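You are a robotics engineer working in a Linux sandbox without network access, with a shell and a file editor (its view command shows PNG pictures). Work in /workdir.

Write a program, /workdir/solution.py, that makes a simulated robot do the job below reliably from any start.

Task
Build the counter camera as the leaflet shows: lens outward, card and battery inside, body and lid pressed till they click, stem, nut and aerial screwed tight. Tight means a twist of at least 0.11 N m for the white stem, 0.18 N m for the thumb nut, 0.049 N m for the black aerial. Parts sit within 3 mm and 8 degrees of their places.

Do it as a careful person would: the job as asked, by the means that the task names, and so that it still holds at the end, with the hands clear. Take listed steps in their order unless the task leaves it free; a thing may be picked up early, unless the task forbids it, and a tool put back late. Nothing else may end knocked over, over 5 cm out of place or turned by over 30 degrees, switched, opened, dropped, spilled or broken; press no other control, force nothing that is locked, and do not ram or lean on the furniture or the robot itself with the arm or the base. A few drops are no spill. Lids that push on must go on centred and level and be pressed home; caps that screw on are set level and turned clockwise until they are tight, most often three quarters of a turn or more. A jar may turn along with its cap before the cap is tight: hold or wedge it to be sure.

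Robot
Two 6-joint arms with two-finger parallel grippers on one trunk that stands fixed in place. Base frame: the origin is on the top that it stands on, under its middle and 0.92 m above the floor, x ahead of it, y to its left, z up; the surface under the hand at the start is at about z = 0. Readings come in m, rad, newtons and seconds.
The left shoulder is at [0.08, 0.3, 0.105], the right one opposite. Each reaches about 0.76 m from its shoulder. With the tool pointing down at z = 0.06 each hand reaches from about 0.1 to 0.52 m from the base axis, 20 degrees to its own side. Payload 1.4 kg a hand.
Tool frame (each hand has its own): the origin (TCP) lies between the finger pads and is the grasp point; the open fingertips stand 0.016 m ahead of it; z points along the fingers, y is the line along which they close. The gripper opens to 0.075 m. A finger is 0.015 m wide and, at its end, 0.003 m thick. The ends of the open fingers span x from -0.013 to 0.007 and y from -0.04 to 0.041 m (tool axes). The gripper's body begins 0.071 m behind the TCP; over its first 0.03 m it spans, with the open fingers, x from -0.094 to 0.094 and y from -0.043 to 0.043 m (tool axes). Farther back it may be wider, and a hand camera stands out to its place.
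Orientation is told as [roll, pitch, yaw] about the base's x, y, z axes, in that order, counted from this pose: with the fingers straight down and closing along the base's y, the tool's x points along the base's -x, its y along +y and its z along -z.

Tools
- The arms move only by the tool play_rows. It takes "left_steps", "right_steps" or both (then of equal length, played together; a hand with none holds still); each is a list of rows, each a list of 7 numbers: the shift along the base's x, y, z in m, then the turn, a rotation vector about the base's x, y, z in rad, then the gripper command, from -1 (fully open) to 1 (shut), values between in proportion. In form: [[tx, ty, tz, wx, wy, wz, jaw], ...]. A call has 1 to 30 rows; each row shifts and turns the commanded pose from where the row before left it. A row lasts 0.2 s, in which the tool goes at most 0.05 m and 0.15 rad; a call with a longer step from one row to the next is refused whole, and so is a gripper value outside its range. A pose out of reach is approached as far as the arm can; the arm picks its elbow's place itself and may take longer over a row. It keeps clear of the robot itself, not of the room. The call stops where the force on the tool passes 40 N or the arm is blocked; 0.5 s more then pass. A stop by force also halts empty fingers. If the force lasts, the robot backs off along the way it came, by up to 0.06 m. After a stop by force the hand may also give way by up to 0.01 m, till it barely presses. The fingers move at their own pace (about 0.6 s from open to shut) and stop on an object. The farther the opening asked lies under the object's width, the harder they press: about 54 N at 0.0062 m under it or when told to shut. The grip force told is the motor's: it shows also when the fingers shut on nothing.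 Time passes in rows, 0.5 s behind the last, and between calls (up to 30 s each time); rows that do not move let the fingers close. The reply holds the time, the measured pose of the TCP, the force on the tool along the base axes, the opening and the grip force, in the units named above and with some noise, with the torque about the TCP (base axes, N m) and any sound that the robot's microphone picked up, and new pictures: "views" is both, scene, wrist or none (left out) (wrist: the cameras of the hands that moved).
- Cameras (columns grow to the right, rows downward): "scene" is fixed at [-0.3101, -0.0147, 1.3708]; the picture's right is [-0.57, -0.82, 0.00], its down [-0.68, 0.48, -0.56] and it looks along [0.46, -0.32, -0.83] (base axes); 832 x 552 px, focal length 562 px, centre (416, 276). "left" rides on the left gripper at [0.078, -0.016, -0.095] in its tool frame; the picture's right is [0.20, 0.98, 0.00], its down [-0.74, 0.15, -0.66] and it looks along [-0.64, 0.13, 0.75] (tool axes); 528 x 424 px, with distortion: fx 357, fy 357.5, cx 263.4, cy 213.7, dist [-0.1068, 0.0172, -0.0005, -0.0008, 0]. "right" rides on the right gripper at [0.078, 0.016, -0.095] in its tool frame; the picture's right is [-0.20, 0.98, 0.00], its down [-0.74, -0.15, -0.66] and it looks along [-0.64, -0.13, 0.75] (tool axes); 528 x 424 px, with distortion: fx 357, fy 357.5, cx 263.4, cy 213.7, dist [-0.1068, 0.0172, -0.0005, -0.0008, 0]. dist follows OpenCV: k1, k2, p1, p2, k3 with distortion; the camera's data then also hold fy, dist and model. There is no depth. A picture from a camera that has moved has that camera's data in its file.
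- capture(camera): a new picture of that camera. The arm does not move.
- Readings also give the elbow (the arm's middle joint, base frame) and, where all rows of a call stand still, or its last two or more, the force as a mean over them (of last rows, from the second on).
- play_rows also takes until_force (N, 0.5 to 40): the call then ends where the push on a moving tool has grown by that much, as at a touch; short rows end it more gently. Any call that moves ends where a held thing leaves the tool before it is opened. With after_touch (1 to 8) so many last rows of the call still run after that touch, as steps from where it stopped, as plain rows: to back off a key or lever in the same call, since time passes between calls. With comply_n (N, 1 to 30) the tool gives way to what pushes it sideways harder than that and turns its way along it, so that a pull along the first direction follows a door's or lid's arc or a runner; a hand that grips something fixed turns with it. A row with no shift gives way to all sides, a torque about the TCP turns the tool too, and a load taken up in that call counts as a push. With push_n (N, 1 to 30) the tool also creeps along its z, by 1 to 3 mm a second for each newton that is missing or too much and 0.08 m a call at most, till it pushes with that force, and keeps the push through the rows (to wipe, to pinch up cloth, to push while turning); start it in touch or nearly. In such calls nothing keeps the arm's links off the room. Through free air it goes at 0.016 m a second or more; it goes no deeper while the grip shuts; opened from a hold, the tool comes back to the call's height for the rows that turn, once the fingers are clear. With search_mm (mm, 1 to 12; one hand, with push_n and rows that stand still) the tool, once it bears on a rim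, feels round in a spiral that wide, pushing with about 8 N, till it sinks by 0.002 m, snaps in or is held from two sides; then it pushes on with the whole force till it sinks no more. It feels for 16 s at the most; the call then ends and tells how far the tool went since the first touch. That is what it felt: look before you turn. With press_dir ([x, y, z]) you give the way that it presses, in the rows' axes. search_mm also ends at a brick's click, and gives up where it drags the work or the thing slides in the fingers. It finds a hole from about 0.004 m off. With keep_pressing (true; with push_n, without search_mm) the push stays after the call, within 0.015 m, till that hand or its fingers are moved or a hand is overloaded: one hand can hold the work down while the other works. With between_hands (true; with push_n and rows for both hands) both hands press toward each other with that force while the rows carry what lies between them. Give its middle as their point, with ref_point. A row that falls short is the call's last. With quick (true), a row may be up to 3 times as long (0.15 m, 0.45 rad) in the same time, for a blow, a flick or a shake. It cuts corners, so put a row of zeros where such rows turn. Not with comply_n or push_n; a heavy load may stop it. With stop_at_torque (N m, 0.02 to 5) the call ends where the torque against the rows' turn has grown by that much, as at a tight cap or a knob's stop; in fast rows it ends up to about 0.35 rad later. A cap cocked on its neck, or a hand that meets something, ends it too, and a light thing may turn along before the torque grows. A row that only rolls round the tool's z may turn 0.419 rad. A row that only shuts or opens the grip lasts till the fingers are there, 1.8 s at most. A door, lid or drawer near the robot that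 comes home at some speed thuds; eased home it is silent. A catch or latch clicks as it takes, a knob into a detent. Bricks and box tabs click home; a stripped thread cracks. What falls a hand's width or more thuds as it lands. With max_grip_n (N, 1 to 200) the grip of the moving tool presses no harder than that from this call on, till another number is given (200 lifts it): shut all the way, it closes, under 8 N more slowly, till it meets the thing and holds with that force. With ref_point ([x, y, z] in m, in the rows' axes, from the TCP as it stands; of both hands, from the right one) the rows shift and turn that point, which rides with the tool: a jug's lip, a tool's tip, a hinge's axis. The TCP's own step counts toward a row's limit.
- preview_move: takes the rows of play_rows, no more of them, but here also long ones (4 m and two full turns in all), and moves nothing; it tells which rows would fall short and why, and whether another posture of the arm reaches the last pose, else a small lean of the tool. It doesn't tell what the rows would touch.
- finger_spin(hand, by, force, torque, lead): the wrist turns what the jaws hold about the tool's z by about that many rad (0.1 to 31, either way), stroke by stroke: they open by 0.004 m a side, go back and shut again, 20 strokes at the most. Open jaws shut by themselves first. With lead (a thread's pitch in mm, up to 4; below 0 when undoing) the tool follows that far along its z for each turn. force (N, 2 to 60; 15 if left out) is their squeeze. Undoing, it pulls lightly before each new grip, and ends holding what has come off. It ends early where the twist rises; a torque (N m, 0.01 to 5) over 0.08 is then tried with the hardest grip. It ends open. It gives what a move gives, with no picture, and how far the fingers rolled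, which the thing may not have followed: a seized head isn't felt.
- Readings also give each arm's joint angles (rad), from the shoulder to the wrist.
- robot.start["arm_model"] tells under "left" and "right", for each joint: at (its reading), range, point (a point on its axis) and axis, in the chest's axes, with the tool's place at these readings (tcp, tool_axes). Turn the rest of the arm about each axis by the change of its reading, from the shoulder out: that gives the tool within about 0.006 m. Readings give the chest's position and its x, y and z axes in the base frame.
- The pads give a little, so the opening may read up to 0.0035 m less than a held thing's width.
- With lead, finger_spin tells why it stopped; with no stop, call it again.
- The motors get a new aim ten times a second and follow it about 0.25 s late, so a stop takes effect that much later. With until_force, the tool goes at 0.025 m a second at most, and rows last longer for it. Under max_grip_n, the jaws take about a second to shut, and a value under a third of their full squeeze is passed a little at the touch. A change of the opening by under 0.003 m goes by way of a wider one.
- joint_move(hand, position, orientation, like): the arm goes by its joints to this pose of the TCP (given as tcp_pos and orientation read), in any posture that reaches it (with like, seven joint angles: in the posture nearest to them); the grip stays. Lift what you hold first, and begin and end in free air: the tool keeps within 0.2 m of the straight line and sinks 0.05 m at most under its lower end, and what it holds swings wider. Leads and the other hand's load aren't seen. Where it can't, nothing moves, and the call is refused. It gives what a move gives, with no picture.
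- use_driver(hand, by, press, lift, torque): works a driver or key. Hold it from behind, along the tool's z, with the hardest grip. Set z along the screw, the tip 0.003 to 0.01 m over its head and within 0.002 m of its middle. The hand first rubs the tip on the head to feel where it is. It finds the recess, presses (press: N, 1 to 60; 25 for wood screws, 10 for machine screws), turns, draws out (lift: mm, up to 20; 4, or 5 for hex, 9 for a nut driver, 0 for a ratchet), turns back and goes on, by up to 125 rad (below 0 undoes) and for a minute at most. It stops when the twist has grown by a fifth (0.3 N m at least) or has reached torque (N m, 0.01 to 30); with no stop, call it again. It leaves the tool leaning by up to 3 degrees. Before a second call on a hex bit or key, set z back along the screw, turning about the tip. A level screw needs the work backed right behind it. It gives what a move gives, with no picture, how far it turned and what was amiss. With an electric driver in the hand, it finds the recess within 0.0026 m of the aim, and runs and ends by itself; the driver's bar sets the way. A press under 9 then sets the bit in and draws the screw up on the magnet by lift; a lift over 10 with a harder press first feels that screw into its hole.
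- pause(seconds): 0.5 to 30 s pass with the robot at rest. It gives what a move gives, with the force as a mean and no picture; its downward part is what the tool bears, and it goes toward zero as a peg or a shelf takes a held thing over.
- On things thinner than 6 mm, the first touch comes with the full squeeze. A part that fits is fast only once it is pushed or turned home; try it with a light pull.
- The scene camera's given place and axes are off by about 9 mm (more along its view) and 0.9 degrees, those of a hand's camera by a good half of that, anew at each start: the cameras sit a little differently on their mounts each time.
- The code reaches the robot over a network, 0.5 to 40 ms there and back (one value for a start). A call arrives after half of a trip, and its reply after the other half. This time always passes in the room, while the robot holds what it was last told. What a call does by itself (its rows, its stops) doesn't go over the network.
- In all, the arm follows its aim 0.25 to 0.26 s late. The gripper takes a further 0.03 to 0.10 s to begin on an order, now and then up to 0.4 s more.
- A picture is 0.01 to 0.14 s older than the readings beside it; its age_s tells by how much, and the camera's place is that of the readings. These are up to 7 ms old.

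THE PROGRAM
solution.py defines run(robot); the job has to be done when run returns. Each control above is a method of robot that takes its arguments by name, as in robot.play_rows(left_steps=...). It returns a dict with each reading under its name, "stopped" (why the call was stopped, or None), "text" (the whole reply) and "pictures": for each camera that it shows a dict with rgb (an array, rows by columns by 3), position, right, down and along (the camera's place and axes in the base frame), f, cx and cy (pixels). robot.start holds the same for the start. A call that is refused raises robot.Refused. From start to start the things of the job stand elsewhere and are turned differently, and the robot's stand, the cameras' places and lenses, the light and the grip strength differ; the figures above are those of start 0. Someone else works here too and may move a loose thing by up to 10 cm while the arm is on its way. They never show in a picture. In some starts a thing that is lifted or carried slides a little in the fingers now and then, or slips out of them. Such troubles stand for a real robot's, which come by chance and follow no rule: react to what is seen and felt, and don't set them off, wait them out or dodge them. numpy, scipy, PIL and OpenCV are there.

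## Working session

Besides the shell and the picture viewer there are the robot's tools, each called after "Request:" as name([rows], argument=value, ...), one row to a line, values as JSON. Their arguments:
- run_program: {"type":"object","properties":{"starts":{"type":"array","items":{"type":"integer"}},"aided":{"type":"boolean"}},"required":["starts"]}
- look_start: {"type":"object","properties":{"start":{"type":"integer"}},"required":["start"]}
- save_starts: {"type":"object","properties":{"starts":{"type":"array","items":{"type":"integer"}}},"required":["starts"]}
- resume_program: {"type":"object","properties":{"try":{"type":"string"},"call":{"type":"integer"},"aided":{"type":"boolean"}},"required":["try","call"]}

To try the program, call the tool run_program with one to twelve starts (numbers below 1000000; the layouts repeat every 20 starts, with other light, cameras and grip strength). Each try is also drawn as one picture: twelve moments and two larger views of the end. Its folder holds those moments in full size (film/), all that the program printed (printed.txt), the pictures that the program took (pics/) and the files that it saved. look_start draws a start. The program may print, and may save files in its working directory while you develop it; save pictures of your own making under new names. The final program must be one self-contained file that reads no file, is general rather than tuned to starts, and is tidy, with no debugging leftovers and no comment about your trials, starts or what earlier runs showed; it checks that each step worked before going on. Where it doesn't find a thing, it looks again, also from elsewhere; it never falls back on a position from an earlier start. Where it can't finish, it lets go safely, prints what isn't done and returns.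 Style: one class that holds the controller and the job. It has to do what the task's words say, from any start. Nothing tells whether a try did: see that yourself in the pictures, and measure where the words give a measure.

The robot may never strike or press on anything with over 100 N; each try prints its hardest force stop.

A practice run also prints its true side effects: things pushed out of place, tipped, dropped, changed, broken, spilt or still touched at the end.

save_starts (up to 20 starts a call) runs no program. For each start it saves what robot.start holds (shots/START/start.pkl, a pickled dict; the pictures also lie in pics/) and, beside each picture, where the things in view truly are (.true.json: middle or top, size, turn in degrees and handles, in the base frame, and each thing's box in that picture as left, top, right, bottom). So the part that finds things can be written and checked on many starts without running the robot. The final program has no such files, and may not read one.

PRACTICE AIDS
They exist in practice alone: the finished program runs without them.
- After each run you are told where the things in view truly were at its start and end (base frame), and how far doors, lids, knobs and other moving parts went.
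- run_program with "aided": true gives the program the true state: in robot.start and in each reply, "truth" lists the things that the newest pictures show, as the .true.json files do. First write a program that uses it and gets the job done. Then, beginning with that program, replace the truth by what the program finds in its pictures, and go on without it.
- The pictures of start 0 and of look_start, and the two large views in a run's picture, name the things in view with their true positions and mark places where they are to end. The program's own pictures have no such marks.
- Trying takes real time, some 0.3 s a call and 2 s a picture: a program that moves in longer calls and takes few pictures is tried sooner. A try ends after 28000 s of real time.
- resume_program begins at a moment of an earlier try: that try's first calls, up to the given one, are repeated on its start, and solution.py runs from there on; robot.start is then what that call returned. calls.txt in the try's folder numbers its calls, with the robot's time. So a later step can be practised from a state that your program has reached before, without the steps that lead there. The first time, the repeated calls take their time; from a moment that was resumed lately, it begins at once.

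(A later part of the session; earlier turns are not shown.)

```bash
cd /workdir; cat src/a_geometry.py
```

```text
"""Builds the counter camera of the leaflet with two soft arms and their wrist cameras.

One Kalman filter holds what is believed about the arms (base, joint and camera errors) and about
every part. Each picture corrects it by fitting the edges of the parts' shapes and of the fingers.
Lengths are in metres; shapes and the tables that describe them are written in millimetres.
"""
import functools
import itertools
import re
from types import SimpleNamespace as Record

import cv2
import numpy as np
from numpy.linalg import inv, norm, solve
from scipy.sparse.csgraph import shortest_path
from scipy.spatial import ConvexHull
from scipy.spatial.distance import cdist
from scipy.spatial.transform import Rotation

MM = 1e-3
DEG = np.pi / 180
X, Y, Z = np.eye(3)
SIDE = {'left': 1, 'right': -1}
OTHER = {'left': 'right', 'right': 'left'}
JOINTS = [0, 1, 3, 4, 5, 6]
FINGERS_DOWN = np.diag([-1., 1., -1., 1.])
OPEN = 75 * MM
REST = np.array([-.25, -.25, 1.6, 1.2, np.pi / 2, 0])


# ---------------------------------------------------------------- poses

def unit(v):
    return v / np.maximum(norm(v, axis=-1, keepdims=True), 1e-12)


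def pose(shift=(0, 0, 0), turn=(0, 0, 0)):
    """The 4 x 4 poses of shifts and rotation vectors."""
    shift, turn = np.broadcast_arrays(np.asarray(shift, float), np.asarray(turn, float))
    result = np.zeros(shift.shape[:-1] + (4, 4))
    matrices = Rotation.from_rotvec(turn.reshape(-1, 3).copy()).as_matrix()
    result[..., :3, :3] = matrices.reshape(shift.shape + (3,))
    result[..., :3, 3] = shift
    result[..., 3, 3] = 1
    return result


def yawed(angle):
    return pose(turn=np.multiply.outer(angle, Z))


def lifted(height):
    return pose(np.multiply.outer(height, Z))


def from_axes(axes, origin):
    return pose(origin, Rotation.from_matrix(np.transpose(axes)).as_rotvec())


def rotvec(matrices):
    flat = matrices[..., :3, :3].reshape(-1, 3, 3)
    return Rotation.from_matrix(flat).as_rotvec().reshape(matrices.shape[:-2] + (3,))


def gap(start, end):
    """Shift and turn from one pose to another, in the axes of the first."""
    step = inv(start) @ end
    return np.concatenate([step[..., :3, 3], rotvec(step)], -1)


def place(frame, points):
    """Points given in a frame, told in its parent's axes."""
    return points @ np.swapaxes(frame[..., :3, :3], -1, -2) + frame[..., None, :3, 3]


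def skew(v):
    return np.cross(np.eye(3), v)


def adjoint(frame):
    turn = frame[:3, :3]
    return np.block([[turn, skew(frame[:3, 3]) @ turn], [np.zeros((3, 3)), turn]])


def heading(frame):
    return np.arctan2(frame[..., 1, 0], frame[..., 0, 0])


def levelled(frame):
    return pose(frame[:3, 3], heading(frame) * Z)


def wrapped(angle, period=2 * np.pi):
    return (angle + period / 2) % period - period / 2


def spaced(start, end, count):
    return start + np.multiply.outer((np.arange(count) + .5) / count, np.subtract(end, start))


# ---------------------------------------------------------------- shapes
# An edge point is a row: centre of its rounding, tangent, the normals of its two faces, radius of
# the rounding, and for the outline of a rod the side on which it lies.

def edge(start, end, first, second, soft, step=3 * MM):
    count = int(np.clip(round(norm(end - start) / step), 2, 20))
    inward = soft * (first + second) / (1 + first @ second)
    rest = np.r_[unit(end - start), first, second, soft, 0]
    return [np.r_[point - inward, rest] for point in spaced(start, end, count)]


def solid(corners, edges, frame=np.eye(4)):
    """A convex piece; without corners it is a hollow, of which only the rim counts."""
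    edges = np.reshape(edges, (-1, 14))
    edges[:, :3] = place(frame, edges[:, :3])
    for column in (3, 6, 9):
        edges[:, column:column + 3] = edges[:, column:column + 3] @ frame[:3, :3].T
    planes = np.tile([0, 0, 0, 1. if corners is None else -1.], (18, 1))
    if corners is not None:
        corners = place(frame, np.asarray(corners))
        faces = np.unique(ConvexHull(corners).equations.round(5), axis=0)
        planes[:len(faces)] = faces
    return Record(corners=corners, edges=edges, planes=planes)


def box(x, y, z, soft=0., frame=np.eye(4), hollow=False):
    """A box between the given bounds; a single number stands for plus and minus that."""
    low, high = np.array([(-v, v) if np.isscalar(v) else v for v in (x, y, z)]).T * MM
    middle, half, soft, edges = (low + high) / 2, (high - low) / 2, soft * MM, []
    for along, u, v in itertools.product(range(3), (-1, 1), (-1, 1)):
        first, second = np.eye(3)[(along + 1) % 3] * u, np.eye(3)[(along + 2) % 3] * v
        centre = middle + (first + second) * half
        reach = np.eye(3)[along] * max(half[along] - soft - .5 * MM, .1 * MM)
        if hollow:
            if first[2] + second[2] <= 0:
                continue
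            first, second = (n if n[2] else -n for n in (first, second))
        edges += edge(centre - reach, centre + reach, first, second, soft)
    return solid(None if hollow else list(itertools.product(*zip(low, high))), edges, frame)


def rod(radius, z, soft=0., top=None, rims=(0, 1), frame=np.eye(4), hollow=False):
    """A cylinder or cone along the z axis of a frame."""
    radii, z, soft = np.array([radius, top or radius]) * MM, np.array(z) * MM, soft * MM
    edges = []
    for end in (1,) if hollow else rims:
        up = 2 * end - 1
        for angle in spaced(0, 2 * np.pi, int(np.clip(radius * 2.2, 12, 70))):
            out = np.array([np.cos(angle), np.sin(angle), 0])
            centre = out * (radii[end] - soft) + Z * (z[end] - up * soft)
            edges.append(np.r_[centre, np.cross(Z, out), up * Z, -out if hollow else out, soft, 0])
    if hollow:
        return solid(None, edges, frame)
    count = int(np.clip((z[1] - z[0]) / (2.5 * MM), 3, 20))
    for height, r in spaced(np.array([z[0] + soft, radii[0]]), [z[1] - soft, radii[1]], count):
        edges += [np.r_[Z * height, Z, np.zeros(6), r, side] for side in (-1, 1)]
    ring = [(np.cos(angle), np.sin(angle)) for angle in spaced(0, 2 * np.pi, 16)]
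    corners = [(r * c, r * s, height) for r, height in zip(radii, z) for c, s in ring]
    return solid(corners, edges, frame)


def shape(*solids):
    edges = np.vstack([piece.edges for piece in solids])
    corners = np.vstack([piece.corners for piece in solids if piece.corners is not None])
    skin = np.vstack([corners, edges[edges[:, 13] == 0, :3][::2]])
    return Record(edges=edges, corners=corners, skin=skin, planes=np.array([piece.planes for piece in solids]),
                  owner=np.repeat(range(len(solids)), [len(piece.edges) for piece in solids]),
                  middle=(corners.min(0) + corners.max(0)) / 2,
                  radius=norm(np.ptp(corners, axis=0)) / 2, girth=np.median(np.ptp(corners, axis=0)))


# Sections of a finger: z, x of its sloping side, y of its inner and outer face.
FINGER = np.array([[16, -3.6, 0, 2.6], [8, -12.2, 0, 4.3], [-11.5, -29, .6, 7.6],
                   [-26, -42.5, 1.7, 13.3], [-45, -56.5, 2.6, 21.5], [-71, -62, 3, 29]]) * MM
FINGER_FRONT = 7 * MM


@functools.lru_cache(maxsize=64)
def fingers(width):
    """Both fingers in the tool frame, with points all over them for clearance checks."""
    solids, skin = [], []
    for side in (-1, 1):
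        rings = np.array([[(x, side * (width / 2 + y), z) for x, y in
                           ((back, inner), (FINGER_FRONT, inner), (FINGER_FRONT, outer), (back, outer))]
                          for z, back, inner, outer in FINGER])
        for level, (upper, lower) in enumerate(zip(rings, rings[1:])):
            middle, edges = (upper + lower) / 2, []
            for k in range(3 if level < 4 else 0):
                normals = unit(np.cross(lower[k] - upper[k], middle[[k - 1, k + 1]] - middle[k]))
                normals *= np.sign(normals @ (middle[k] - middle.mean(0)))[:, None]
                edges += edge(upper[k], lower[k], *normals, .8 * MM)
            solids.append(solid(np.vstack([upper, lower]), edges))
            for ring in np.linspace(upper, lower, 3, endpoint=False):
                count = 3 + level // 2 * 2
                skin += [np.linspace(ring[0], ring[1], count), np.linspace(ring[3], ring[2], count)]
    result = shape(*solids)
    result.skin = np.vstack(skin)
    return result


# Balls (x, y, z, radius) that cover the left gripper's body and camera, in its tool frame.
GRIPPER = np.array([(x, y, -84, 15) for x in (-80, -60, -40, -20, 0, 18) for y in (-30, -10, 10, 30)]
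                   + [(-44, 0, z, 33) for z in (-110, -135, -160, -185)]
                   + [(-80, 0, -106, 20), (82, -17, -101, 21), (52, -12, -108, 11), (25, -8, -114, 11),
                      (12, -18, -62, 14)]) * MM

LENS = pose((0, -33 * MM, 35.6 * MM), 90 * DEG * X)
BOSS = pose((0, 44.3 * MM, 0))
SHAPES = {
    'foot': shape(rod(62, (0, 13), 2), rod(13.5, (13, 22)), rod(3.4, (22, 34), 1, rims=(1,))),
    'stem': shape(rod(11, (0, 75), .4), rod(2.9, (75, 100.7), .5)),
    'arm': shape(rod(13, (0, 14), frame=BOSS), rod(3, (0, 14), frame=BOSS, hollow=True),
                 box(12, (-2.3, 36), (0, 5.6)), box(24.4, (-57, -2.3), (0, 13.6))),
    'nut': shape(rod(14.7, (3.3, 15)), rod(3, (0, 15), hollow=True), solid(rod(7, (0, 3.3)).corners, [])),
    'body': shape(box(28, (-33, 38.3), (9.3, 61), .5), box(24.4, (-29.3, 12.8), (61, 67)),
                  box(20, (-20.3, 25.7), (0, 9.3)), box(17.8, (-26, -6.4), (20, 66.3), hollow=True),
                  rod(2.9, (61, 72.5), 1, frame=pose((0, 29.5 * MM, 0))),
                  rod(19.6, (0, 3.3), frame=LENS), rod(9.4, (3.3, 7.4), frame=LENS)),
    'card': shape(box(12, 1, (0, 32))),
    'battery': shape(box(17, 9, (0, 57), 2.1)),
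    'lid': shape(box(28, 25, (0, 23), 1.5)),
    'aerial': shape(rod(6.7, (0, 42), rims=(0,)), rod(6.7, (42, 52), top=5.5, rims=()),
                    rod(5.5, (52, 87.3), 1, top=4.2, rims=(1,))),
    'board': shape(box(59.7, 119.7, (0, 8), 1.8),
                   *(box((-55.5, 2), (y - 2.5, y + 2.5), (8, 12.6)) for y in (22.5, -54.7, -80))),
    'block': shape(box(26, 50, (0, 20), .7), box(18.6, (13.3, 34.2), (5, 20), hollow=True)),
    'leaflet': shape(solid(list(itertools.product((-.21, .21), (-.0965, .0965), [0]))
                           + list(itertools.product((-.21, .21), (.038, .0965), [.265])),
                           box(210, (0, 297), (-2, 0), frame=pose(-96.5 * MM * Y, 63 * DEG * X)).edges)),
}

# Room that the arms keep out of: the robot's mast and arm sockets, the counter's back and the goods on the left.
KEEP_OUT = [shape(rod(54, (0, 100)), rod(40, (100, 500), top=105, frame=pose(10 * MM * X))),
            *(shape(rod(45, (0, 130), frame=pose((.06, side * .3, 0)))) for side in (1, -1)),
            shape(box((660, 800), 900, (0, 300))), shape(box((-100, 700), (560, 900), (0, 250)))]


def distances(form, frame, points):
    """How far points are at least from a shape; negative inside it."""
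    local = place(inv(frame), points.reshape(-1, 3))
    result = norm(local - form.middle, axis=1) - form.radius
    near = result < 70 * MM
    planes = form.planes.reshape(-1, 4)
    heights = local[near] @ planes[:, :3].T + planes[:, 3]
    result[near] = heights.reshape(-1, *form.planes.shape[:2]).max(2).min(1)
    return result.reshape(points.shape[:-1])


# ---------------------------------------------------------------- pictures

def picture(data):
    """A wrist picture with its lens data and colour gradients."""
    tone = cv2.GaussianBlur(16 * np.sqrt(data['rgb'].astype(np.float32) + 8), (0, 0), .7)
    slopes = [cv2.Sobel(tone, cv2.CV_32F, dx, 1 - dx, scale=1 / 8) for dx in (1, 0)]
    return Record(rgb=data['rgb'], tone=tone, slopes=slopes, ridges=None,
                  focal=np.array([data['f'], data['fy']]), centre=np.array([data['cx'], data['cy']]),
                  dist=np.array(data['dist'], float), size=np.array(data['rgb'].shape[1::-1]))


def project(pic, points):
    """Pixels of points given in the camera's frame."""
    flat = points[..., :2] / np.maximum(points[..., 2:], MM)
    k1, k2, p1, p2, _ = pic.dist
    square = np.minimum((flat ** 2).sum(-1, keepdims=True), 1.8)
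    scale = 1 + square * (k1 + square * k2) + 2 * (flat * (p2, p1)).sum(-1, keepdims=True)
    return pic.centre + pic.focal * (flat * scale + square * (p2, p1))


def rays(pic, pixels):
    flat = (np.asarray(pixels, float).reshape(-1, 1, 2) - pic.centre) / pic.focal
    flat = cv2.undistortPoints(flat, np.eye(3), pic.dist)[:, 0]
    return unit(np.c_[flat, np.ones(len(flat))])


def in_view(pic, points, border=4):
    """Which points fall on the picture, above the strip that the gripper's rail covers."""
    pixels = project(pic, points)
    inside = (pixels > border) & (pixels < pic.size * (1, .87) - border)
    return inside.all(-1) & (points[..., 2] > 30 * MM)


def sample(image, pixels):
    grid = pixels.reshape(len(pixels), -1, 2).astype(np.float32)
    values = cv2.remap(image, grid, None, cv2.INTER_LINEAR, borderMode=cv2.BORDER_REPLICATE)
    return values.reshape(pixels.shape[:-1] + (-1,))


def moved_planes(planes, frame, grow):
    result = planes @ inv(frame)
    result[..., 3] -= grow
    return result


def behind_solids(points, planes):
    """For each point and solid: does the solid lie between the origin and the point?"""
    rate = (points @ planes[..., :3].reshape(-1, 3).T).reshape(len(points), *planes.shape[:2])
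    rate = np.where(np.abs(rate) < 1e-9, 1e-9, rate)
    cut = -planes[..., 3] / rate
    return np.where(rate < 0, cut, 0).max(-1).clip(0) < np.where(rate > 0, cut, 1).min(-1).clip(None, 1)


def behind_balls(points, balls):
    way = unit(points)
    along = (way @ balls[:, :3].T).clip(0, norm(points, axis=1)[:, None])
    return (norm(along[..., None] * way[:, None] - balls[:, :3], axis=2) < balls[:, 3]).any(1)


def outline(pic, form, frame, screen=None):
    """The edge points of a shape that show, given its frame and what screens it in camera axes."""
    centre, tangent, first, second = np.split(form.edges[:, :12], 4, axis=1)
    radius, side = form.edges[:, 12:13], form.edges[:, 13]
    sight = inv(frame)[:3, 3] - centre
    facing = np.array([(normal * unit(sight)).sum(1) for normal in (first, second)])
    rim = (side != 0) | (facing.min(0) < .06)
    across = unit(np.cross(tangent, sight))
    toward = np.cross(across, tangent)
    across *= np.where(side != 0, side, np.sign((across * (first + second)).sum(1) + 1e-12))[:, None]
    lean = radius / np.maximum((toward * sight).sum(1, keepdims=True), radius + 1e-6)
    graze = across * np.sqrt(1 - lean ** 2) + toward * lean
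    local = centre + radius * np.where(rim[:, None], graze, unit(first + second))
    points = place(frame, local)
    kept = np.flatnonzero(((side != 0) | (facing.max(0) > .06)) & in_view(pic, points))
    own = behind_solids(points[kept], moved_planes(form.planes, frame, -.4 * MM))
    own[np.arange(len(kept)), form.owner[kept]] = False
    kept = kept[~own.any(1)]
    if screen is not None:
        hidden = behind_solids(points[kept], screen.planes).any(1) | behind_balls(points[kept], screen.balls)
        kept = kept[~hidden]
    local, points, pixels = local[kept], points[kept], project(pic, points[kept])
    flow = np.stack([project(pic, points + 1e-5 * axis) - pixels for axis in frame[:3, :3].T], -1) / 1e-5
    normal = unit((flow @ tangent[kept, :, None])[:, ::-1, 0] * (1, -1))
    normal *= np.sign((normal * (flow @ across[kept, :, None])[..., 0]).sum(1))[:, None]
    flow = np.concatenate([flow, np.cross(local[:, None], flow)], -1)
    return Record(index=kept, local=local, tangent=tangent[kept], pixels=pixels, normal=normal, rim=rim[kept], flow=flow,
                  rows=(normal[:, None] @ flow)[:, 0])


def edge_candidates(pic, seen, reach):
    """Offsets and weights of the picture's edges along the normal of each edge point."""
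    offsets = np.arange(-reach - .5, reach + .6, .5)
    normal = seen.normal[:, None]
    along = normal[..., ::-1] * (1, -1)
    line = seen.pixels[:, None] + offsets[:, None] * normal
    dx, dy = (sum(sample(slope, line + k * along) for k in (-1.5, 0, 1.5)) / 3 for slope in pic.slopes)
    strength, astray = (norm(dx * way[..., :1] + dy * way[..., 1:], axis=-1) for way in (normal, along))
    before, here, after = strength[:, :-2], strength[:, 1:-1], strength[:, 2:]
    peak = (here >= before) & (here > after) & (here > 2) & (here > 1.6 * astray[:, 1:-1])
    refined = offsets[1:-1] + .25 * (before - after) / np.minimum(before - 2 * here + after, -1e-6)
    return np.where(peak, refined, 0), peak * (np.minimum(here, 20) / 20) ** .8


def best_shift(pic, pixels, directions, weights, spread):
    """The shift in the picture, likely under a 2 x 2 covariance, at which an outline fits best."""
    pad = 64
    if pic.ridges is None:
        pic.ridges = []
        for angle in np.arange(8) * np.pi / 8:
            c, s, (dx, dy) = np.float32(np.cos(angle)), np.float32(np.sin(angle)), pic.slopes
            ridge = (norm(c * dx + s * dy, axis=2) - norm(c * dy - s * dx, axis=2) - .7).clip(0, 5) / 5
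            pic.ridges.append(np.pad(cv2.GaussianBlur(cv2.dilate(ridge, np.ones((3, 3))), (0, 0), 1.2), pad))
    span = int(min(3.5 * np.sqrt(spread.diagonal().max()) + 2, pad))
    bins = np.round(np.arctan2(directions[:, 0], -directions[:, 1]) * 8 / np.pi).astype(int) % 8
    score = np.zeros((2 * span + 1, 2 * span + 1), np.float32)
    for (u, v), k, weight in zip(pixels.clip(0, pic.size - 1).round().astype(int) + pad, bins, weights.tolist()):
        score += weight * pic.ridges[k][v - span:v + span + 1, u - span:u + span + 1]
    shifts = np.stack(np.meshgrid(*[np.arange(-span, span + 1)] * 2), -1)
    score = score / weights.sum() - .012 * ((shifts @ inv(spread + 4 * np.eye(2))) * shifts).sum(-1)
    best = np.unravel_index(score.argmax(), score.shape)
    return shifts[best], score[best]


def slide(pic, form, frame, spread, screen):
    """Moves and turns an uncertain shape to where its outline fits best as a whole."""
    seen = outline(pic, form, frame, screen)
    if len(seen.index) < 12:
        return None
    flow = seen.flow.mean(0)
    blur = flow @ spread @ flow.T
    gain = spread @ flow.T @ inv(blur + 2 * np.eye(2))
    sizes, axes = np.linalg.eigh(spread - gain @ flow @ spread)
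    root = axes * np.sqrt(sizes.clip(0))
    _, warps, ways = np.linalg.svd(seen.rows @ root / np.sqrt(len(seen.rows)), full_matrices=False)
    if blur.trace() < 4 and warps[0] < 1.2:
        return Record(frame=frame, spread=spread, score=0)
    counts = np.minimum(np.floor(warps / 1.2), (5, 3, 1, 0, 0, 0)).astype(int)
    grid = np.array(list(itertools.product(*(np.arange(-n, n + 1) * 2.6 / (n + .5) for n in counts))))
    root, few, found = root @ ways.T, slice(None, None, len(seen.rows) // 120 + 1), []
    for point in grid[norm(grid, axis=1) < 2.7]:
        trial = frame @ pose(*np.split(root @ point, 2))
        pixels, ahead = (project(pic, place(trial, seen.local[few] + k * MM * seen.tangent[few])) for k in (0, 1))
        shift, score = best_shift(pic, pixels, ahead - pixels, np.where(seen.rim[few], 1., .5), blur)
        found.append((score - .012 * point @ point, trial @ pose(*np.split(gain @ shift, 2))))
    score, frame = max(found, key=lambda pair: pair[0])
    root = root / (counts + 1)
    return Record(frame=frame, spread=root @ root.T, score=score)


def align(pic, form, expected, spread, screen, start=None):
    """Fits a shape's pose in the camera's frame to the picture's edges, given a prior on it."""
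    start = start or slide(pic, form, expected, spread, screen)
    if start is None:
        return None
    frame, prior, blur = start.frame, inv(spread + 1e-10 * np.eye(6)), None
    for _ in range(3):
        seen = outline(pic, form, frame, screen)
        if len(seen.index) < 12:
            return None
        if blur is None:
            blur = np.sqrt(((seen.rows @ start.spread) * seen.rows).sum(1)).clip(0, 5)[:, None]
        blur = np.full((len(seen.index), 1), blur.mean()) if len(blur) != len(seen.index) else blur
        offsets, weights = edge_candidates(pic, seen, np.ceil(2.5 + 2 * blur.max()))
        known, step = gap(expected, frame), np.zeros(6)
        for _ in range(5):
            width = .8 + blur
            miss = offsets - (seen.rows @ step)[:, None]
            share = weights * np.exp(-.5 * (miss / width) ** 2)
            share /= share.sum(1, keepdims=True) + .06
            trust = np.where(seen.rim, 1., .35) / (.8 * width[:, 0]) ** 2
            information = seen.rows.T @ (seen.rows * (trust * share.sum(1))[:, None])
            pull = seen.rows.T @ (trust * (share * offsets).sum(1))
            step = solve(information + prior, pull - prior @ known)
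            blur = blur * .72
        frame = frame @ pose(step[:3], step[3:])
    hits = ((np.abs(miss) < 1.1) & (weights > 0)).any(1)
    count = np.where(seen.rim, 1., .3)
    return Record(frame=frame, information=information, pull=pull - information @ step, seen=seen, hits=hits,
                  quality=hits @ count / count.sum(), count=count.sum())
```

```bash
cd /workdir; cat src/b_belief.py
```

```text
# ---------------------------------------------------------------- the controller and the job

# Standard deviations of a pose: x, y, z in mm, then the turns about them in mrad.
ON_COUNTER = (15, 15, .3, 2, 2, 150)
IN_HAND = (.8, .3, .8, 15, 40, 40)
SHAPE_ERROR = (.2, .2, .2, 4, 4, 4)
# Joint errors in mrad: fixed offsets, give under gravity (per N m), and what changes with posture.
JOINT_OFFSET = (10, 12, 12, 35, 35, 35)
JOINT_GIVE = ((.8, 1, 4, 8), (1, 1.5, 3, 6))
JOINT_WOBBLE = np.array([2.4, 1.5, 1.8, 2.5, 2.5, 2.5])

HOVER, GAPE = 15 * MM, 5 * MM
PAD = np.array([1, 0, 11]) * MM
PITCHES = np.array([0, 10, 20, 30, 40]) * DEG
ALL_ROUND = [(yaw, None) for yaw in range(0, 360, 15)]
# For each part: where the pads take it (mm), the yaws of the tool with the width between the pads,
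# its width if it is round, and the squeeze in N.
GRIPS = {
    'foot': Record(at=(0, 0, 21), ways=ALL_ROUND, width=27, squeeze=50),
    'stem': Record(at=(0, 0, 60), ways=ALL_ROUND, width=22, squeeze=30),
    'arm': Record(at=(0, 44.3, 10), ways=[(side + yaw, None) for side in (90, 270) for yaw in (-30, -15, 0, 15, 30)],
                  width=26, squeeze=40),
    'nut': Record(at=(0, 0, 10), ways=ALL_ROUND, width=29, squeeze=30),
    'body': Record(at=(0, 2.7, 42), ways=[(90, 56), (270, 56)], squeeze=45),
    'card': Record(at=(0, 0, 28), ways=[(0, 2), (180, 2), (90, 24), (270, 24)], squeeze=20),
    'battery': Record(at=(0, 0, 52), ways=[(0, 18), (180, 18), (90, 34), (270, 34)], squeeze=30),
    'lid': Record(at=(0, 0, 13), ways=[(0, 50), (180, 50), (90, 56), (270, 56)], squeeze=40),
    'aerial': Record(at=(0, 0, 36), ways=ALL_ROUND, width=13.4, squeeze=20),
}
# For each part, in the leaflet's order: what it goes on and where it sits there (mm), how much
# higher it is as it enters, and by how many degrees it can turn and still be the same.
SEATS = {
    'stem': Record(on='foot', at=(0, 0, 22.2), hover=27, entry=12, drop=4, period=15),
    'arm': Record(on='stem', at=(0, -44.3, 75), hover=40, entry=26, drop=0, period=360),
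    'nut': Record(on='stem', at=(0, 0, 89), hover=27, entry=12, drop=4, period=15),
    'body': Record(on='arm', at=(0, -32.35, 5.8), hover=24, entry=8, drop=0, period=360),
    'card': Record(on='body', at=(0, 5.7, 44), hover=38, entry=23, drop=4, period=180),
    'battery': Record(on='body', at=(0, -16.2, 19), hover=63, entry=48, drop=5, period=180),
    'lid': Record(on='body', at=(0, -8.25, 61), hover=28, entry=6, drop=0, period=180),
    'aerial': Record(on='body', at=(0, 29.5, 61), hover=27, entry=11.5, drop=4, period=15),
}
# For each screwed part: the twist that counts as tight, and the squeeze at which the pads slip at about twice that.
THREADS = {
    'stem': Record(tight=.11, squeeze=18),
    'nut': Record(tight=.18, squeeze=22),
    'aerial': Record(tight=.049, squeeze=12),
}


def noise(deviation, about=np.eye(4)):
    """The covariance of independent errors; those of a pose may be told in another frame that rides with it."""
    result = np.diag(np.square(np.multiply(deviation, MM)))
    return adjoint(about) @ result @ adjoint(about).T if len(result) == 6 else result


@functools.lru_cache(maxsize=None)
def grips(name):
    """All ways to hold a part: tool poses in its frame, with their widths, yaws, pitches and drawbacks."""
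    table = GRIPS[name]
    yaws, widths, pitches = np.array([(yaw * DEG, (width or table.width) * MM, pitch)
                                      for pitch in PITCHES for yaw, width in table.ways]).T
    tools = (pose(np.multiply(table.at, MM), np.outer(yaws, Z)) @ pose(turn=np.outer(-pitches, Y))
             @ FINGERS_DOWN @ pose(-PAD))
    costs = .4 * pitches + .5 * (widths > 5 * widths.min())
    return Record(tools=tools, widths=widths, yaws=yaws, pitches=pitches, costs=costs)


class CameraBuilder:
    """Looks at the parts, plans for both arms and puts the camera together."""

    def __init__(self, robot):
        self.robot, self.reply = robot, robot.start
        self.value, self.slot, self.parent, self.cov = {}, {}, {}, np.zeros((0, 0))
        self.arms = {hand: self.new_arm(hand) for hand in SIDE}
        self.known, self.doubted, self.mounted = [], set(), ['foot']
        self.zones = [(zone, np.eye(4)) for zone in KEEP_OUT]
        self.sounds = []
        self.random = np.random.default_rng(0)
        self.lens = picture(robot.start['pictures']['left'])
        for name in SHAPES:
            self.add_block(name, np.eye(4), ON_COUNTER)

    # ------------------------------------------------------------ arms

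    def new_arm(self, hand):
        start = self.robot.start
        model, chest = start['arm_model'][hand], np.array(start['chest position'])
        points, axes = np.array(model['point'])[JOINTS] + chest, unit(np.array(model['axis'])[JOINTS])
        screws = np.zeros((6, 4, 4))
        for screw, point, axis in zip(screws, points, axes):
            screw[:3] = np.c_[skew(axis), np.cross(point, axis)]
        tool = from_axes(model['tool_axes'], model['tcp'] + chest)
        wrist = place(tool, np.array([[-44, 0, -166]]) * MM)[0]
        ridge = unit(np.cross(points[3] - points[2], axes[2]))
        ridge *= np.sign(ridge[2]) * 45 * MM
        balls = [(1, p, 45) for p in np.linspace(points[1], points[2], 6)[2:]]
        balls += [(2, p, 42) for p in np.linspace(points[2] + ridge, points[3], 7)]
        balls += [(3, points[4] + 15 * MM * unit(points[4] - wrist), 40), (3, (points[3] + points[4]) / 2, 40)]
        balls += [(5, p, r / MM) for p, r in zip(place(tool, GRIPPER[:, :3] * (1, SIDE[hand], 1)), GRIPPER[:, 3])]
        masses = [(points[1] + points[2]) / 2, (points[2] + points[3]) / 2, (points[3] + points[4]) / 2,
                  points[5], tool[:3, 3] - .1 * tool[:3, 2]]
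        view = start['pictures'][hand]
        camera = from_axes([view['right'], view['down'], view['along']], view['position'])
        self.add_block((hand, 'base'), pose(points[0]), (6, 6, 6, 12, 15, 8))
        self.add_block((hand, 'joints'), np.r_[np.zeros(6), JOINT_GIVE[0], np.zeros(6)] * MM,
                       np.r_[JOINT_OFFSET, JOINT_GIVE[1], JOINT_WOBBLE])
        self.add_block((hand, 'camera'), inv(self.read_pose(hand)) @ camera, (4.5, 4.5, 4.5, 10, 10, 10))
        self.parent[hand, 'camera'] = hand
        home = np.array(model['at'])[JOINTS]
        return Record(home=home, limits=np.array(model['range'])[JOINTS].T, points=points, axes=axes,
                      screws=screws, tool=tool, masses=np.array(masses), q=home, way=np.zeros(6),
                      links=[link for link, _, _ in balls], centres=np.array([p for _, p, _ in balls]),
                      radii=np.array([r for _, _, r in balls]) * MM, aim=self.read_pose(hand),
                      trim=np.zeros(6), jaw=OPEN, width=start[hand + '_width'], holds=None,
                      claim=np.zeros((0, 6)))

    def read_pose(self, hand):
        turn = Rotation.from_euler('xyz', self.reply[hand + '_orientation']).as_rotvec()
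        return pose(self.reply[hand + '_tcp_pos'], turn) @ FINGERS_DOWN

    def chain(self, hand, q):
        """The links' motions from the home posture, and the joints' screw axes, for an ideal arm."""
        arm = self.arms[hand]
        angle = (q - arm.home)[..., None, None]
        links = np.eye(4) + np.sin(angle) * arm.screws + (1 - np.cos(angle)) * (arm.screws @ arm.screws)
        for k in range(1, 6):
            links[..., k, :, :] = links[..., k - 1, :, :] @ links[..., k, :, :]
        axes = (links[..., :3, :3] @ arm.axes[..., None])[..., 0]
        points = place(links, arm.points[:, None])[..., 0, :]
        return Record(links=links, axes=axes, points=points, tool=links[..., 5, :, :] @ arm.tool)

    def ideal_joints(self, hand, targets, q, rounds=20):
        """Joint angles near q that bring an ideal arm to the targets, and whether they do."""
        low, high = self.arms[hand].limits
        q = np.broadcast_to(q, targets.shape[:-2] + (6,))
        for _ in range(rounds):
            now = self.chain(hand, q)
            turn = rotvec(targets[..., :3, :3] @ np.swapaxes(now.tool[..., :3, :3], -1, -2))
            error = np.concatenate([targets[..., :3, 3] - now.tool[..., :3, 3], .2 * turn], -1)
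            if np.abs(error).max() < 1e-6:
                break
            rates = np.concatenate([np.cross(now.axes, now.tool[..., None, :3, 3] - now.points), .2 * now.axes], -1)
            step = solve(rates @ np.swapaxes(rates, -1, -2) + 2e-5 * np.eye(6), rates @ error[..., None])[..., 0]
            q = (q + step / np.maximum(np.abs(step).max(-1, keepdims=True) / .5, 1)).clip(low - .15, high + .15)
        return q, np.abs(error).max(-1) < 2e-4

    def joint_error(self, hand, q):
        """How far the joints truly are from their readings, and how that hangs on the belief."""
        arm, now = self.arms[hand], self.chain(hand, q)
        centres = place(now.links[..., 1:, :, :], arm.masses[:, None])[..., 0, :]
        basis = np.zeros(np.shape(q) + (16,))
        basis[..., :6] = basis[..., 10:] = np.eye(6)
        weights = 9.81 * np.array([1.5, 1., .47, .4, .7])
        for k in range(1, 5):
            lever = centres[..., k - 1:, :] - now.points[..., k:k + 1, :]
            basis[..., k, 5 + k] = -np.cross(now.axes[..., k:k + 1, :], lever)[..., 2] @ weights[k - 1:]
        return basis @ self.value[hand, 'joints'] - (2.2 * MM * arm.way[0], 0, 0, 0, 0, 0), basis

    def base_error(self, hand):
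        return self.value[hand, 'base'] @ pose(-self.arms[hand].points[0])

    def posture(self, hand, q):
        """Where the tool and the balls that cover the arm truly are at the readings q."""
        arm, base = self.arms[hand], self.base_error(hand)
        now = self.chain(hand, q + self.joint_error(hand, q)[0])
        balls = place(base @ now.links[..., arm.links, :, :], arm.centres[:, None])[..., 0, :]
        return base @ now.tool, balls

    def joints_for(self, hand, targets, near=None):
        """The readings at which the tool truly is at the targets, and their room to the limits."""
        arm = self.arms[hand]
        if near is None:
            near = np.tile(arm.home, targets.shape[:-2] + (1,))
            out = targets[..., :3, 3] - .166 * targets[..., :3, 2] - .044 * targets[..., :3, 0] - arm.points[0]
            near[..., 0] = arm.axes[0, 2] * np.arctan2(out[..., 1], out[..., 0])
        q, reached = self.ideal_joints(hand, inv(self.base_error(hand)) @ targets, near)
        q = q - self.joint_error(hand, q - self.joint_error(hand, q)[0])[0]
        return q, np.where(reached, np.minimum(q - arm.limits[0], arm.limits[1] - q).min(-1), -1)

    def take_readings(self, reply):
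        self.reply = reply
        for hand, arm in self.arms.items():
            told = np.array(reply[hand + '_joint angles'])[JOINTS]
            q = self.ideal_joints(hand, self.read_pose(hand), told)[0]
            moved = q - arm.q
            arm.way = (arm.way + moved / 4e-3).clip(-1, 1)
            arm.q, arm.width = q, reply[hand + '_width']
            kept = np.exp(-np.minimum(norm(moved) / .6 + (norm(moved) > MM) * np.array([.4, .05, .05, .1, .1, .1]), 5))
            wobble = np.arange(self.slot[hand, 'joints'].stop - 6, self.slot[hand, 'joints'].stop)
            self.value[hand, 'joints'][10:] *= kept
            self.cov[wobble] *= kept[:, None]
            self.cov[:, wobble] *= kept
            self.cov[wobble, wobble] += (1 - kept ** 2) * (JOINT_WOBBLE * MM) ** 2

    # ------------------------------------------------------------ belief

    def add_block(self, name, value, deviation):
        size = len(self.cov)
        self.value[name], self.parent[name] = value, None
        self.slot[name] = slice(size, size + len(deviation))
        self.cov = np.pad(self.cov, (0, len(deviation)))
        self.loosen(name, deviation)

    def loosen(self, name, deviation, about=np.eye(4)):
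        self.cov[self.slot[name], self.slot[name]] += noise(deviation, about)

    def believe(self, name, parent, relative, deviation, about=np.eye(4)):
        """Forgets what was known of a thing and takes it to be at a pose in its parent's frame."""
        self.parent[name], self.value[name] = parent, relative
        self.cov[self.slot[name]] = self.cov[:, self.slot[name]] = 0
        self.loosen(name, deviation, about)
        self.doubted.discard(name)
        if name not in self.known:
            self.known.append(name)

    def locate(self, name):
        """A frame's pose, and how its twist in base axes hangs on the errors of the belief."""
        rates = np.zeros((6, len(self.cov)))
        if name is None:
            return np.eye(4), rates
        if name in SIDE:
            q, base = self.arms[name].q, self.base_error(name)
            error, basis = self.joint_error(name, q)
            now = self.chain(name, q + error)
            screws = np.c_[np.cross(now.points, now.axes), now.axes].T
            rates[:, self.slot[name, 'base']] = adjoint(self.value[name, 'base'])
            rates[:, self.slot[name, 'joints']] = adjoint(base) @ screws @ basis
            return base @ now.tool, rates
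        frame, rates = self.locate(self.parent[name])
        frame = frame @ self.value[name]
        rates[:, self.slot[name]] += adjoint(frame)
        return frame, rates

    def where(self, name):
        return self.locate(name)[0]

    def relation(self, name, viewer):
        """A frame's pose in another, and how its twist in its own axes hangs on the errors."""
        (frame, rates), (origin, origin_rates) = self.locate(name), self.locate(viewer)
        return inv(origin) @ frame, adjoint(inv(frame)) @ (rates - origin_rates)

    def doubt(self, name, viewer=None):
        rates = self.relation(name, viewer)[1]
        return rates @ self.cov @ rates.T

    def hand_over(self, name, parent):
        """Lets a thing ride with another frame from now on, without changing what is known of it."""
        relative, rates = self.relation(name, parent)
        change = np.eye(len(self.cov))
        change[self.slot[name]] = rates
        self.cov = change @ self.cov @ change.T
        self.parent[name], self.value[name] = parent, relative

    def correct(self, name, viewer, frame, information, pull=np.zeros(6)):
        """Takes in a measurement of a frame's pose in another, given in information form."""
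        before, step = dict(self.value), np.zeros(len(self.cov))
        for _ in range(2):
            expected, rates = self.relation(name, viewer)
            gain = self.cov @ rates.T @ inv(np.eye(6) + information @ rates @ self.cov @ rates.T)
            step = gain @ (pull + information @ (rates @ step - gap(frame, expected)))
            for key, value in before.items():
                part = step[self.slot[key]]
                self.value[key] = value + part if value.ndim == 1 else value @ pose(part[:3], part[3:])
        self.cov = self.cov - gain @ information @ rates @ self.cov
        self.cov = (self.cov + self.cov.T) / 2

    # ------------------------------------------------------------ seeing

    def form(self, name):
        return fingers(round(self.arms[name].width, 4)) if name in SIDE else SHAPES[name]

    def screens(self, hand):
        """All that may hide something from a hand's camera, in that camera's frame."""
        back = inv(self.where((hand, 'camera')))
        planes = {name: moved_planes(self.form(name).planes, back @ self.where(name), grow * MM)
                  for name, grow in [(hand, .7), (OTHER[hand], 1.5)] + [(name, -.4) for name in self.known]}
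        other = self.arms[OTHER[hand]]
        return planes, np.c_[place(back, self.posture(OTHER[hand], other.q)[1]), other.radii]

    @staticmethod
    def screen_for(name, screens):
        return Record(planes=np.vstack([p for key, p in screens[0].items() if key != name]), balls=screens[1])

    def slack(self, name):
        """How far a thing may have shifted unseen, as a covariance: in the fingers, on its seat or on the counter."""
        if self.parent[name] in SIDE:
            return noise((3.5, .6, 5, 30, 140, 140), inv(self.value[name]) @ pose(PAD))
        if name in self.mounted[1:]:
            return noise((.3, .3, 2, 60, 40, 150), BOSS) if name == 'arm' else noise((.3, .3, 4, 15, 15, 10))
        return noise((6, 6, 2, 80, 80, 120) if name == 'arm' else (6, 6, .3, 2, 2, 120))

    def fit(self, name, hand, pic, screens, slack=0.):
        """Fits a thing to a picture, starting from the belief, and judges the fit."""
        form = self.form(name)
        expected, rates = self.relation(name, (hand, 'camera'))
        spread = rates @ self.cov @ rates.T + slack
        fit = align(pic, form, expected, spread, self.screen_for(name, screens))
        if fit is not None:
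            depth = np.r_[(inv(expected)[:3, 3] - form.middle) * .3 * MM / form.girth, 0, 0, 0]
            fit.error = noise(SHAPE_ERROR, pose(form.middle)) + np.outer(depth, depth)
            shift = gap(expected, fit.frame)
            fit.surprise = shift @ solve(spread + fit.error, shift)
            fit.good = fit.quality > .52 + 3 / fit.count and fit.surprise < 25 + 200 * max(fit.quality - .65, 0)
            fit.wide = spread[:3, :3].trace() > (3 * MM) ** 2
        return fit

    def absorb(self, name, hand, fit):
        """Corrects the belief by a fit, trusting it no further than the shapes are exact."""
        damping = inv(np.eye(6) + fit.information @ fit.error)
        self.correct(name, (hand, 'camera'), fit.frame, damping @ fit.information, damping @ fit.pull)
        self.doubted.discard(name)

    def study(self, hand, pic):
        """Fits the fingers and every known thing to a picture; returns the fits by name."""
        arm, fits, screens = self.arms[hand], {}, self.screens(hand)
        distance = {name: norm(self.relation(name, (hand, 'camera'))[0][:3, 3]) for name in self.known}
        names = sorted((name for name in self.known if distance[name] < .5),
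                       key=lambda name: (name in self.doubted, -np.sqrt(len(SHAPES[name].edges)) / distance[name]))
        for name in [hand] * (arm.width > 20 * MM and not arm.holds) + names:
            fit = self.fit(name, hand, pic, screens)
            if fit is None:
                continue
            if name in GRIPS and fit.count > 20 and (fit.quality < .7 or fit.surprise > 20):
                second = self.fit(name, hand, pic, screens, self.slack(name))
                needed = max(.6 + 4 / fit.count, fit.quality + (.1 if fit.surprise < 20 else -.03))
                if second is not None and second.good and second.quality > needed and second.count > .7 * fit.count:
                    self.cov[self.slot[name], self.slot[name]] += self.slack(name)
                    fit = second
            fits[name] = fit
            if fit.good:
                self.absorb(name, hand, fit)
                screens = self.screens(hand) if fit.wide else screens
        return fits
```

```bash
cd /workdir; cat src/c_motion.py
```

```text
    def look(self, *hands):
        """Takes a picture with each hand's camera and corrects the belief; returns the fits."""
        return {hand: self.study(hand, self.snap(hand)) for hand in hands}

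    def snap(self, hand):
        return picture(self.call('capture', camera=hand)['pictures'][hand])

    # ------------------------------------------------------------ room

    def riders(self, name):
        """A thing and all that is mounted on it."""
        return [name] + [rider for other in self.known if self.parent[other] == name for rider in self.riders(other)]

    def load(self, hand):
        """Points on all that a hand carries, in its tool frame."""
        return np.vstack([np.zeros((0, 3))] + [place(self.relation(name, hand)[0], SHAPES[name].skin)
                                               for name in self.riders(hand)[1:]])

    def surroundings(self, hand=None, without=()):
        """Shapes and poses of all that stands on the counter, less what the hand carries."""
        skipped = (self.riders(hand) if hand else []) + list(without)
        return [(SHAPES[name], self.where(name)) for name in self.known if name not in skipped] + self.zones

    def room(self, hand, q, width=None, load=None, things=None):
        """The least clearance at each posture, for the fingers with their load and for the arm."""
        arm = self.arms[hand]
        tool, balls = self.posture(hand, np.reshape(q, (-1, 6)))
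        skin = np.vstack([fingers(round(width or arm.width, 3)).skin, self.load(hand) if load is None else load])
        points = np.concatenate([balls, place(tool, skin)], 1)
        free = points[..., 2].copy()
        for form, frame in self.surroundings(hand) if things is None else things:
            free = np.minimum(free, distances(form, frame, points))
        count = len(arm.radii)
        gripper = slice(count - len(GRIPPER), count)
        upper_arm = norm(balls[:, gripper, None] - balls[:, None, :4], axis=-1) - arm.radii[:4] + 10 * MM
        free[:, gripper] = np.minimum(free[:, gripper], upper_arm.min(-1))
        return free[:, count:].min(1), (free[:, :count] - arm.radii).min(1)

    def cover(self, hand, q):
        """Balls that cover an arm with its fingers and load at each posture."""
        arm = self.arms[hand]
        tool, balls = self.posture(hand, np.reshape(q, (-1, 6)))
        skin = np.vstack([fingers(round(arm.width, 3)).skin[::9], self.load(hand)[::12]])
        return np.concatenate([balls, place(tool, skin)], 1), np.r_[arm.radii, np.full(len(skin), 8 * MM)]

    def apart(self, hand, q):
        """The clearance at each posture from the other arm and from the postures that it has claimed."""
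        mate = self.arms[OTHER[hand]]
        points, radii = self.cover(hand, q)
        free = np.full(len(points), np.inf)
        others, sizes = self.cover(OTHER[hand], np.vstack([mate.q, mate.claim]))
        for centres in others:
            gaps = cdist(points.reshape(-1, 3), centres) - sizes
            free = np.minimum(free, (gaps.min(1).reshape(len(points), -1) - radii).min(1))
        return free - 8 * MM

    def claim(self, hand, postures):
        """Keeps the other arm out of the postures in which a hand is about to work."""
        arm, mate = self.arms[hand], OTHER[hand]
        self.arms[mate].claim, arm.claim = np.zeros((2, 0, 6))
        if self.apart(hand, postures).min() < 10 * MM:
            self.park(mate)
        arm.claim = np.reshape(postures, (-1, 6))

    def between(self, start, end, step=.05):
        count = int(np.abs(end - start).max() / step) + 1
        return start + np.outer(np.arange(1, count + 1) / count, end - start)

    def route(self, hand, goal, width):
        """Postures to pass on a free way to the goal, high over the counter; None if there is none."""
        arm, things = self.arms[hand], self.surroundings(hand)
        ends = np.array([arm.q, goal])

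        def free(q):
            return np.min([*self.room(hand, q, width, things=things), self.apart(hand, q)], axis=0)

        places, slack = self.posture(hand, ends)[0][:, :3, 3], free(ends) - 1.5 * MM

        def passable(q):
            tool = self.posture(hand, q)[0]
            away = norm(tool[:, None, :3, 3] - places, axis=2)
            needed = np.minimum((slack + .15 * away).min(1), 16 * MM)
            aside = norm(tool[:, None, :2, 3] - places[:, :2], axis=2)
            high = np.minimum((places[:, 2] + .8 * aside - 10 * MM).min(1), .12)
            return (free(q) > needed) & (tool[:, 2, 3] > high)

        def clear(start, end):
            return passable(self.between(start, end)).all()

        if clear(*ends):
            return [goal]
        raised = self.posture(hand, ends)[0][:, None] + lifted(np.linspace(.02, .12, 4)) - np.eye(4)
        above = self.joints_for(hand, raised, ends[:, None])[0].reshape(-1, 6)
        mixes = ends[0] + self.random.random((300, 1)) * (ends[1] - ends[0])
        scatter = self.random.normal(size=(300, 6)) * (.3, .35, .35, .4, .4, .5) * np.linspace(.3, 1.5, 300)[:, None]
        stops = np.vstack([above, mixes + scatter - (0, .15, .1, .1, 0, 0), REST])
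        stops = stops.clip(arm.limits[0] + .08, arm.limits[1] - .08)
        stops = stops[passable(stops)]
        nodes = np.vstack([ends, stops])
        lengths = norm((nodes[:, None] - nodes) * (1.5, 1.5, 1.2, .8, .6, .4), axis=2) + .1
        checked = set()
        for _ in range(250):
            before = shortest_path(lengths, indices=0, return_predecessors=True)[1]
            way = [1]
            while way[-1] > 0:
                way.append(before[way[-1]])
            if way[-1] < 0:
                break
            blocked = next((leg for leg in zip(way, way[1:])
                            if leg not in checked and not (clear(*nodes[list(leg)]) and not checked.add(leg))), None)
            if blocked is None:
                return list(nodes[way[-2::-1]])
            lengths[blocked] = lengths[blocked[::-1]] = np.inf
        return None

    # ------------------------------------------------------------ moving

    def call(self, tool, **arguments):
        reply = getattr(self.robot, tool)(**arguments)
        if 'left_tcp_pos' in reply:
            self.take_readings(reply)
            self.sounds += re.findall(r'heard: (.*)', reply['text'])
        return reply

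    def rows(self, hand, postures):
        """Rows that take the commanded pose through the postures, and the pose where they end."""
        arm = self.arms[hand]
        poses = np.concatenate([[arm.aim], self.chain(hand, np.array(postures) + arm.trim).tool])
        turns = rotvec(poses[1:] @ inv(poses[:-1]))
        shifts = np.diff(poses[:, :3, 3], axis=0)
        parts = np.ceil(np.maximum(norm(shifts, axis=1) / .049, norm(turns, axis=1) / .148)).clip(1).astype(int)
        rows = np.c_[shifts / parts[:, None], turns / parts[:, None], np.full(len(parts), 1 - 2 * arm.jaw / OPEN)]
        return np.repeat(rows, parts, axis=0), poses[-1]

    def play(self, hand, postures, **options):
        """Moves through the postures; tells whether the arm got to the end."""
        arm = self.arms[hand]
        rows, arm.aim = self.rows(hand, postures)
        for first in range(0, len(rows), 30):
            reply = self.call('play_rows', **{hand + '_steps': rows[first:first + 30].tolist()}, **options)
            if reply['stopped'] or 'out of reach' in reply['text'] or 'push_n' in options:
                arm.aim, arm.trim = self.read_pose(hand), np.zeros(6)
                if arm.holds and 'left the tool' in reply['text']:
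                    self.lose(hand)
                return False
        return True

    def commanded(self, hand):
        arm = self.arms[hand]
        return self.ideal_joints(hand, arm.aim, arm.q)[0] - arm.trim

    def travel(self, hand, goal, jaw=None):
        """Takes the arm to a posture by a free way, asking the other arm to make room if need be."""
        arm = self.arms[hand]
        width = arm.width if arm.holds else max(arm.width, jaw or 0)
        way = self.route(hand, goal, width)
        if way is None and self.park(OTHER[hand]):
            way = self.route(hand, goal, width)
        if way is None:
            return False
        arm.trim = np.zeros(6)
        postures, start = [], self.commanded(hand)
        for end in way:
            fine = np.vstack([start, self.between(start, end, .02)])
            tools = self.chain(hand, fine).tool
            steps = np.abs(gap(tools[:-1], tools[1:]))
            pace = np.maximum(norm(steps[:, :3], axis=1) / .04, norm(steps[:, 3:], axis=1) / .135).max() * len(steps)
            count = int(pace) + 2
            postures += list(start + np.outer(np.r_[(np.arange(1, count) - .4) / (count - .8), 1], end - start))
            start = end
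        if jaw is not None and not arm.holds:
            arm.jaw = jaw
        return self.play(hand, postures + [goal])

    def park(self, hand):
        """Takes an arm out of the way; tells whether it had to move for that."""
        arm = self.arms[hand]
        arm.claim = np.zeros((0, 6))
        if norm(arm.q - REST) < .1 or self.route(hand, REST, arm.width) is None:
            return False
        return self.travel(hand, REST)

    def line(self, hand, target, step=10 * MM, **options):
        """Moves the tool straight to a true pose."""
        start = self.commanded(hand)
        begin = self.posture(hand, start)[0]
        way = gap(begin, target)
        count = int(max(norm(way[:3]) / step, norm(way[3:]) / .1)) + 1
        shares = np.arange(1, count + 1)[:, None] / count
        postures, margins = self.joints_for(hand, begin @ pose(shares * way[:3], shares * way[3:]), start)
        if margins.min() < -.5:
            return False
        low, high = self.arms[hand].limits
        return self.play(hand, postures.clip(low + .02, high - .02), **options)

    def settle(self, hand, target, point=PAD, tolerance=.8 * MM, tries=5):
        """Nudges the command till the readings put a point of the tool where the target has it."""
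        arm = self.arms[hand]
        goal = self.joints_for(hand, target, arm.q)[0]
        for _ in range(tries):
            miss = place(self.where(hand), point[None]) - place(target, point[None])
            if norm(miss * (1, 1, .5)) < tolerance and norm(gap(self.where(hand), target)[3:]) < .02:
                return True
            arm.trim = (self.commanded(hand) + arm.trim - goal + .9 * (goal - arm.q)).clip(-.02, .02)
            self.play(hand, [goal])
        return False

    def push(self, hand, force, **options):
        """Bears straight down with that force."""
        self.play(hand, [self.commanded(hand)], push_n=force, press_dir=[0, 0, -1], **options)

    def set_jaw(self, hand, width, **options):
        self.arms[hand].jaw = min(width, OPEN)
        return self.play(hand, [self.commanded(hand)], **options)

    def wake(self):
        """Raises both hands from where they start, and ties the commanded poses to known ones."""
        for hand, arm in self.arms.items():
            self.line(hand, lifted(28 * MM) @ self.where(hand))
            self.play(hand, list(self.between(self.commanded(hand), REST, .06)))
            turn = Rotation.from_matrix((arm.aim @ FINGERS_DOWN)[:3, :3]).as_euler('xyz')
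            self.call('joint_move', hand=hand, position=arm.aim[:3, 3].tolist(), orientation=turn.tolist(),
                      like=self.reply[hand + '_joint angles'])

    # ------------------------------------------------------------ viewpoints

    def viewpoints(self, hand, point, distance, elevation, rows=(70, 150), count=900):
        """Postures with room around them from which a hand's camera sees a point."""
        draw = self.random.uniform
        up, about = draw(*elevation, count) * DEG, draw(-np.pi, np.pi, count)
        sight = np.c_[np.cos(up) * np.cos(about), np.cos(up) * np.sin(about), -np.sin(up)]
        ray = rays(self.lens, np.c_[draw(230, 300, count), draw(*rows, count)])
        axis = np.cross(ray, sight)
        aimed = pose(turn=unit(axis) * np.arctan2(norm(axis, axis=1), (ray * sight).sum(1))[:, None])
        cameras = pose(point - sight * draw(*distance, (count, 1)), sight * draw(-np.pi, np.pi, (count, 1))) @ aimed
        tools = cameras @ inv(self.value[hand, 'camera'])
        q, margins = self.joints_for(hand, tools)
        kept = np.flatnonzero((margins > .08) & (np.abs(q[:, 4] - np.pi / 2) < 1.2) & (tools[:, 2, 3] > .1))
        if len(kept):
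            kept = kept[np.min([*self.room(hand, q[kept], OPEN), self.apart(hand, q[kept])], axis=0) > 22 * MM]
        return q[kept], cameras[kept]

    def view(self, hand, name, viewer, point):
        """Goes to where the camera learns most about a thing's pose against another, at a point."""
        arm = self.arms[hand]
        postures, cameras = self.viewpoints(hand, point, (.13, .33), (8, 65), (40, 190), 4000)
        screens, back = self.screens(hand), self.where((hand, 'camera'))
        about = adjoint(inv(self.where(name)) @ pose(point))
        sight = cameras[:, :3, 3] - point
        crossing = norm(np.cross(unit(sight), unit(self.where((OTHER[hand], 'camera'))[:3, 3] - point)), axis=1)
        order = np.argsort(norm(sight, axis=1) / .1 - 2 * crossing + .3 * norm(postures - arm.q, axis=1))[:30]
        worth = []
        for q, camera in zip(postures[order], cameras[order]):
            change = inv(camera) @ back
            planes = {key: p if key == hand else moved_planes(p, change, 0) for key, p in screens[0].items()}
            moved = planes, np.c_[place(change, screens[1][:, :3]), screens[1][:, 3]]
            blur = np.zeros((6, 6))
            for thing in (name, viewer):
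                seen = outline(self.lens, SHAPES[thing], inv(camera) @ self.where(thing), self.screen_for(thing, moved))
                rows = seen.rows[seen.rim] @ adjoint(inv(self.where(thing)) @ self.where(name)) @ about
                blur += inv(rows.T @ rows + np.diag(1 / np.square([4e-3] * 3 + [.05] * 3)))
            own = unit(self.where((OTHER[hand], 'camera'))[:3, 3] - point) @ self.where(name)[:3, :3]
            worth.append(-np.log(own @ blur[:3, :3] @ own + .1 * blur[:3, :3].trace()) - .15 * norm(q - arm.q))
        return any(self.travel(hand, postures[order[k]], OPEN) for k in np.argsort(worth)[::-1][:3])
```

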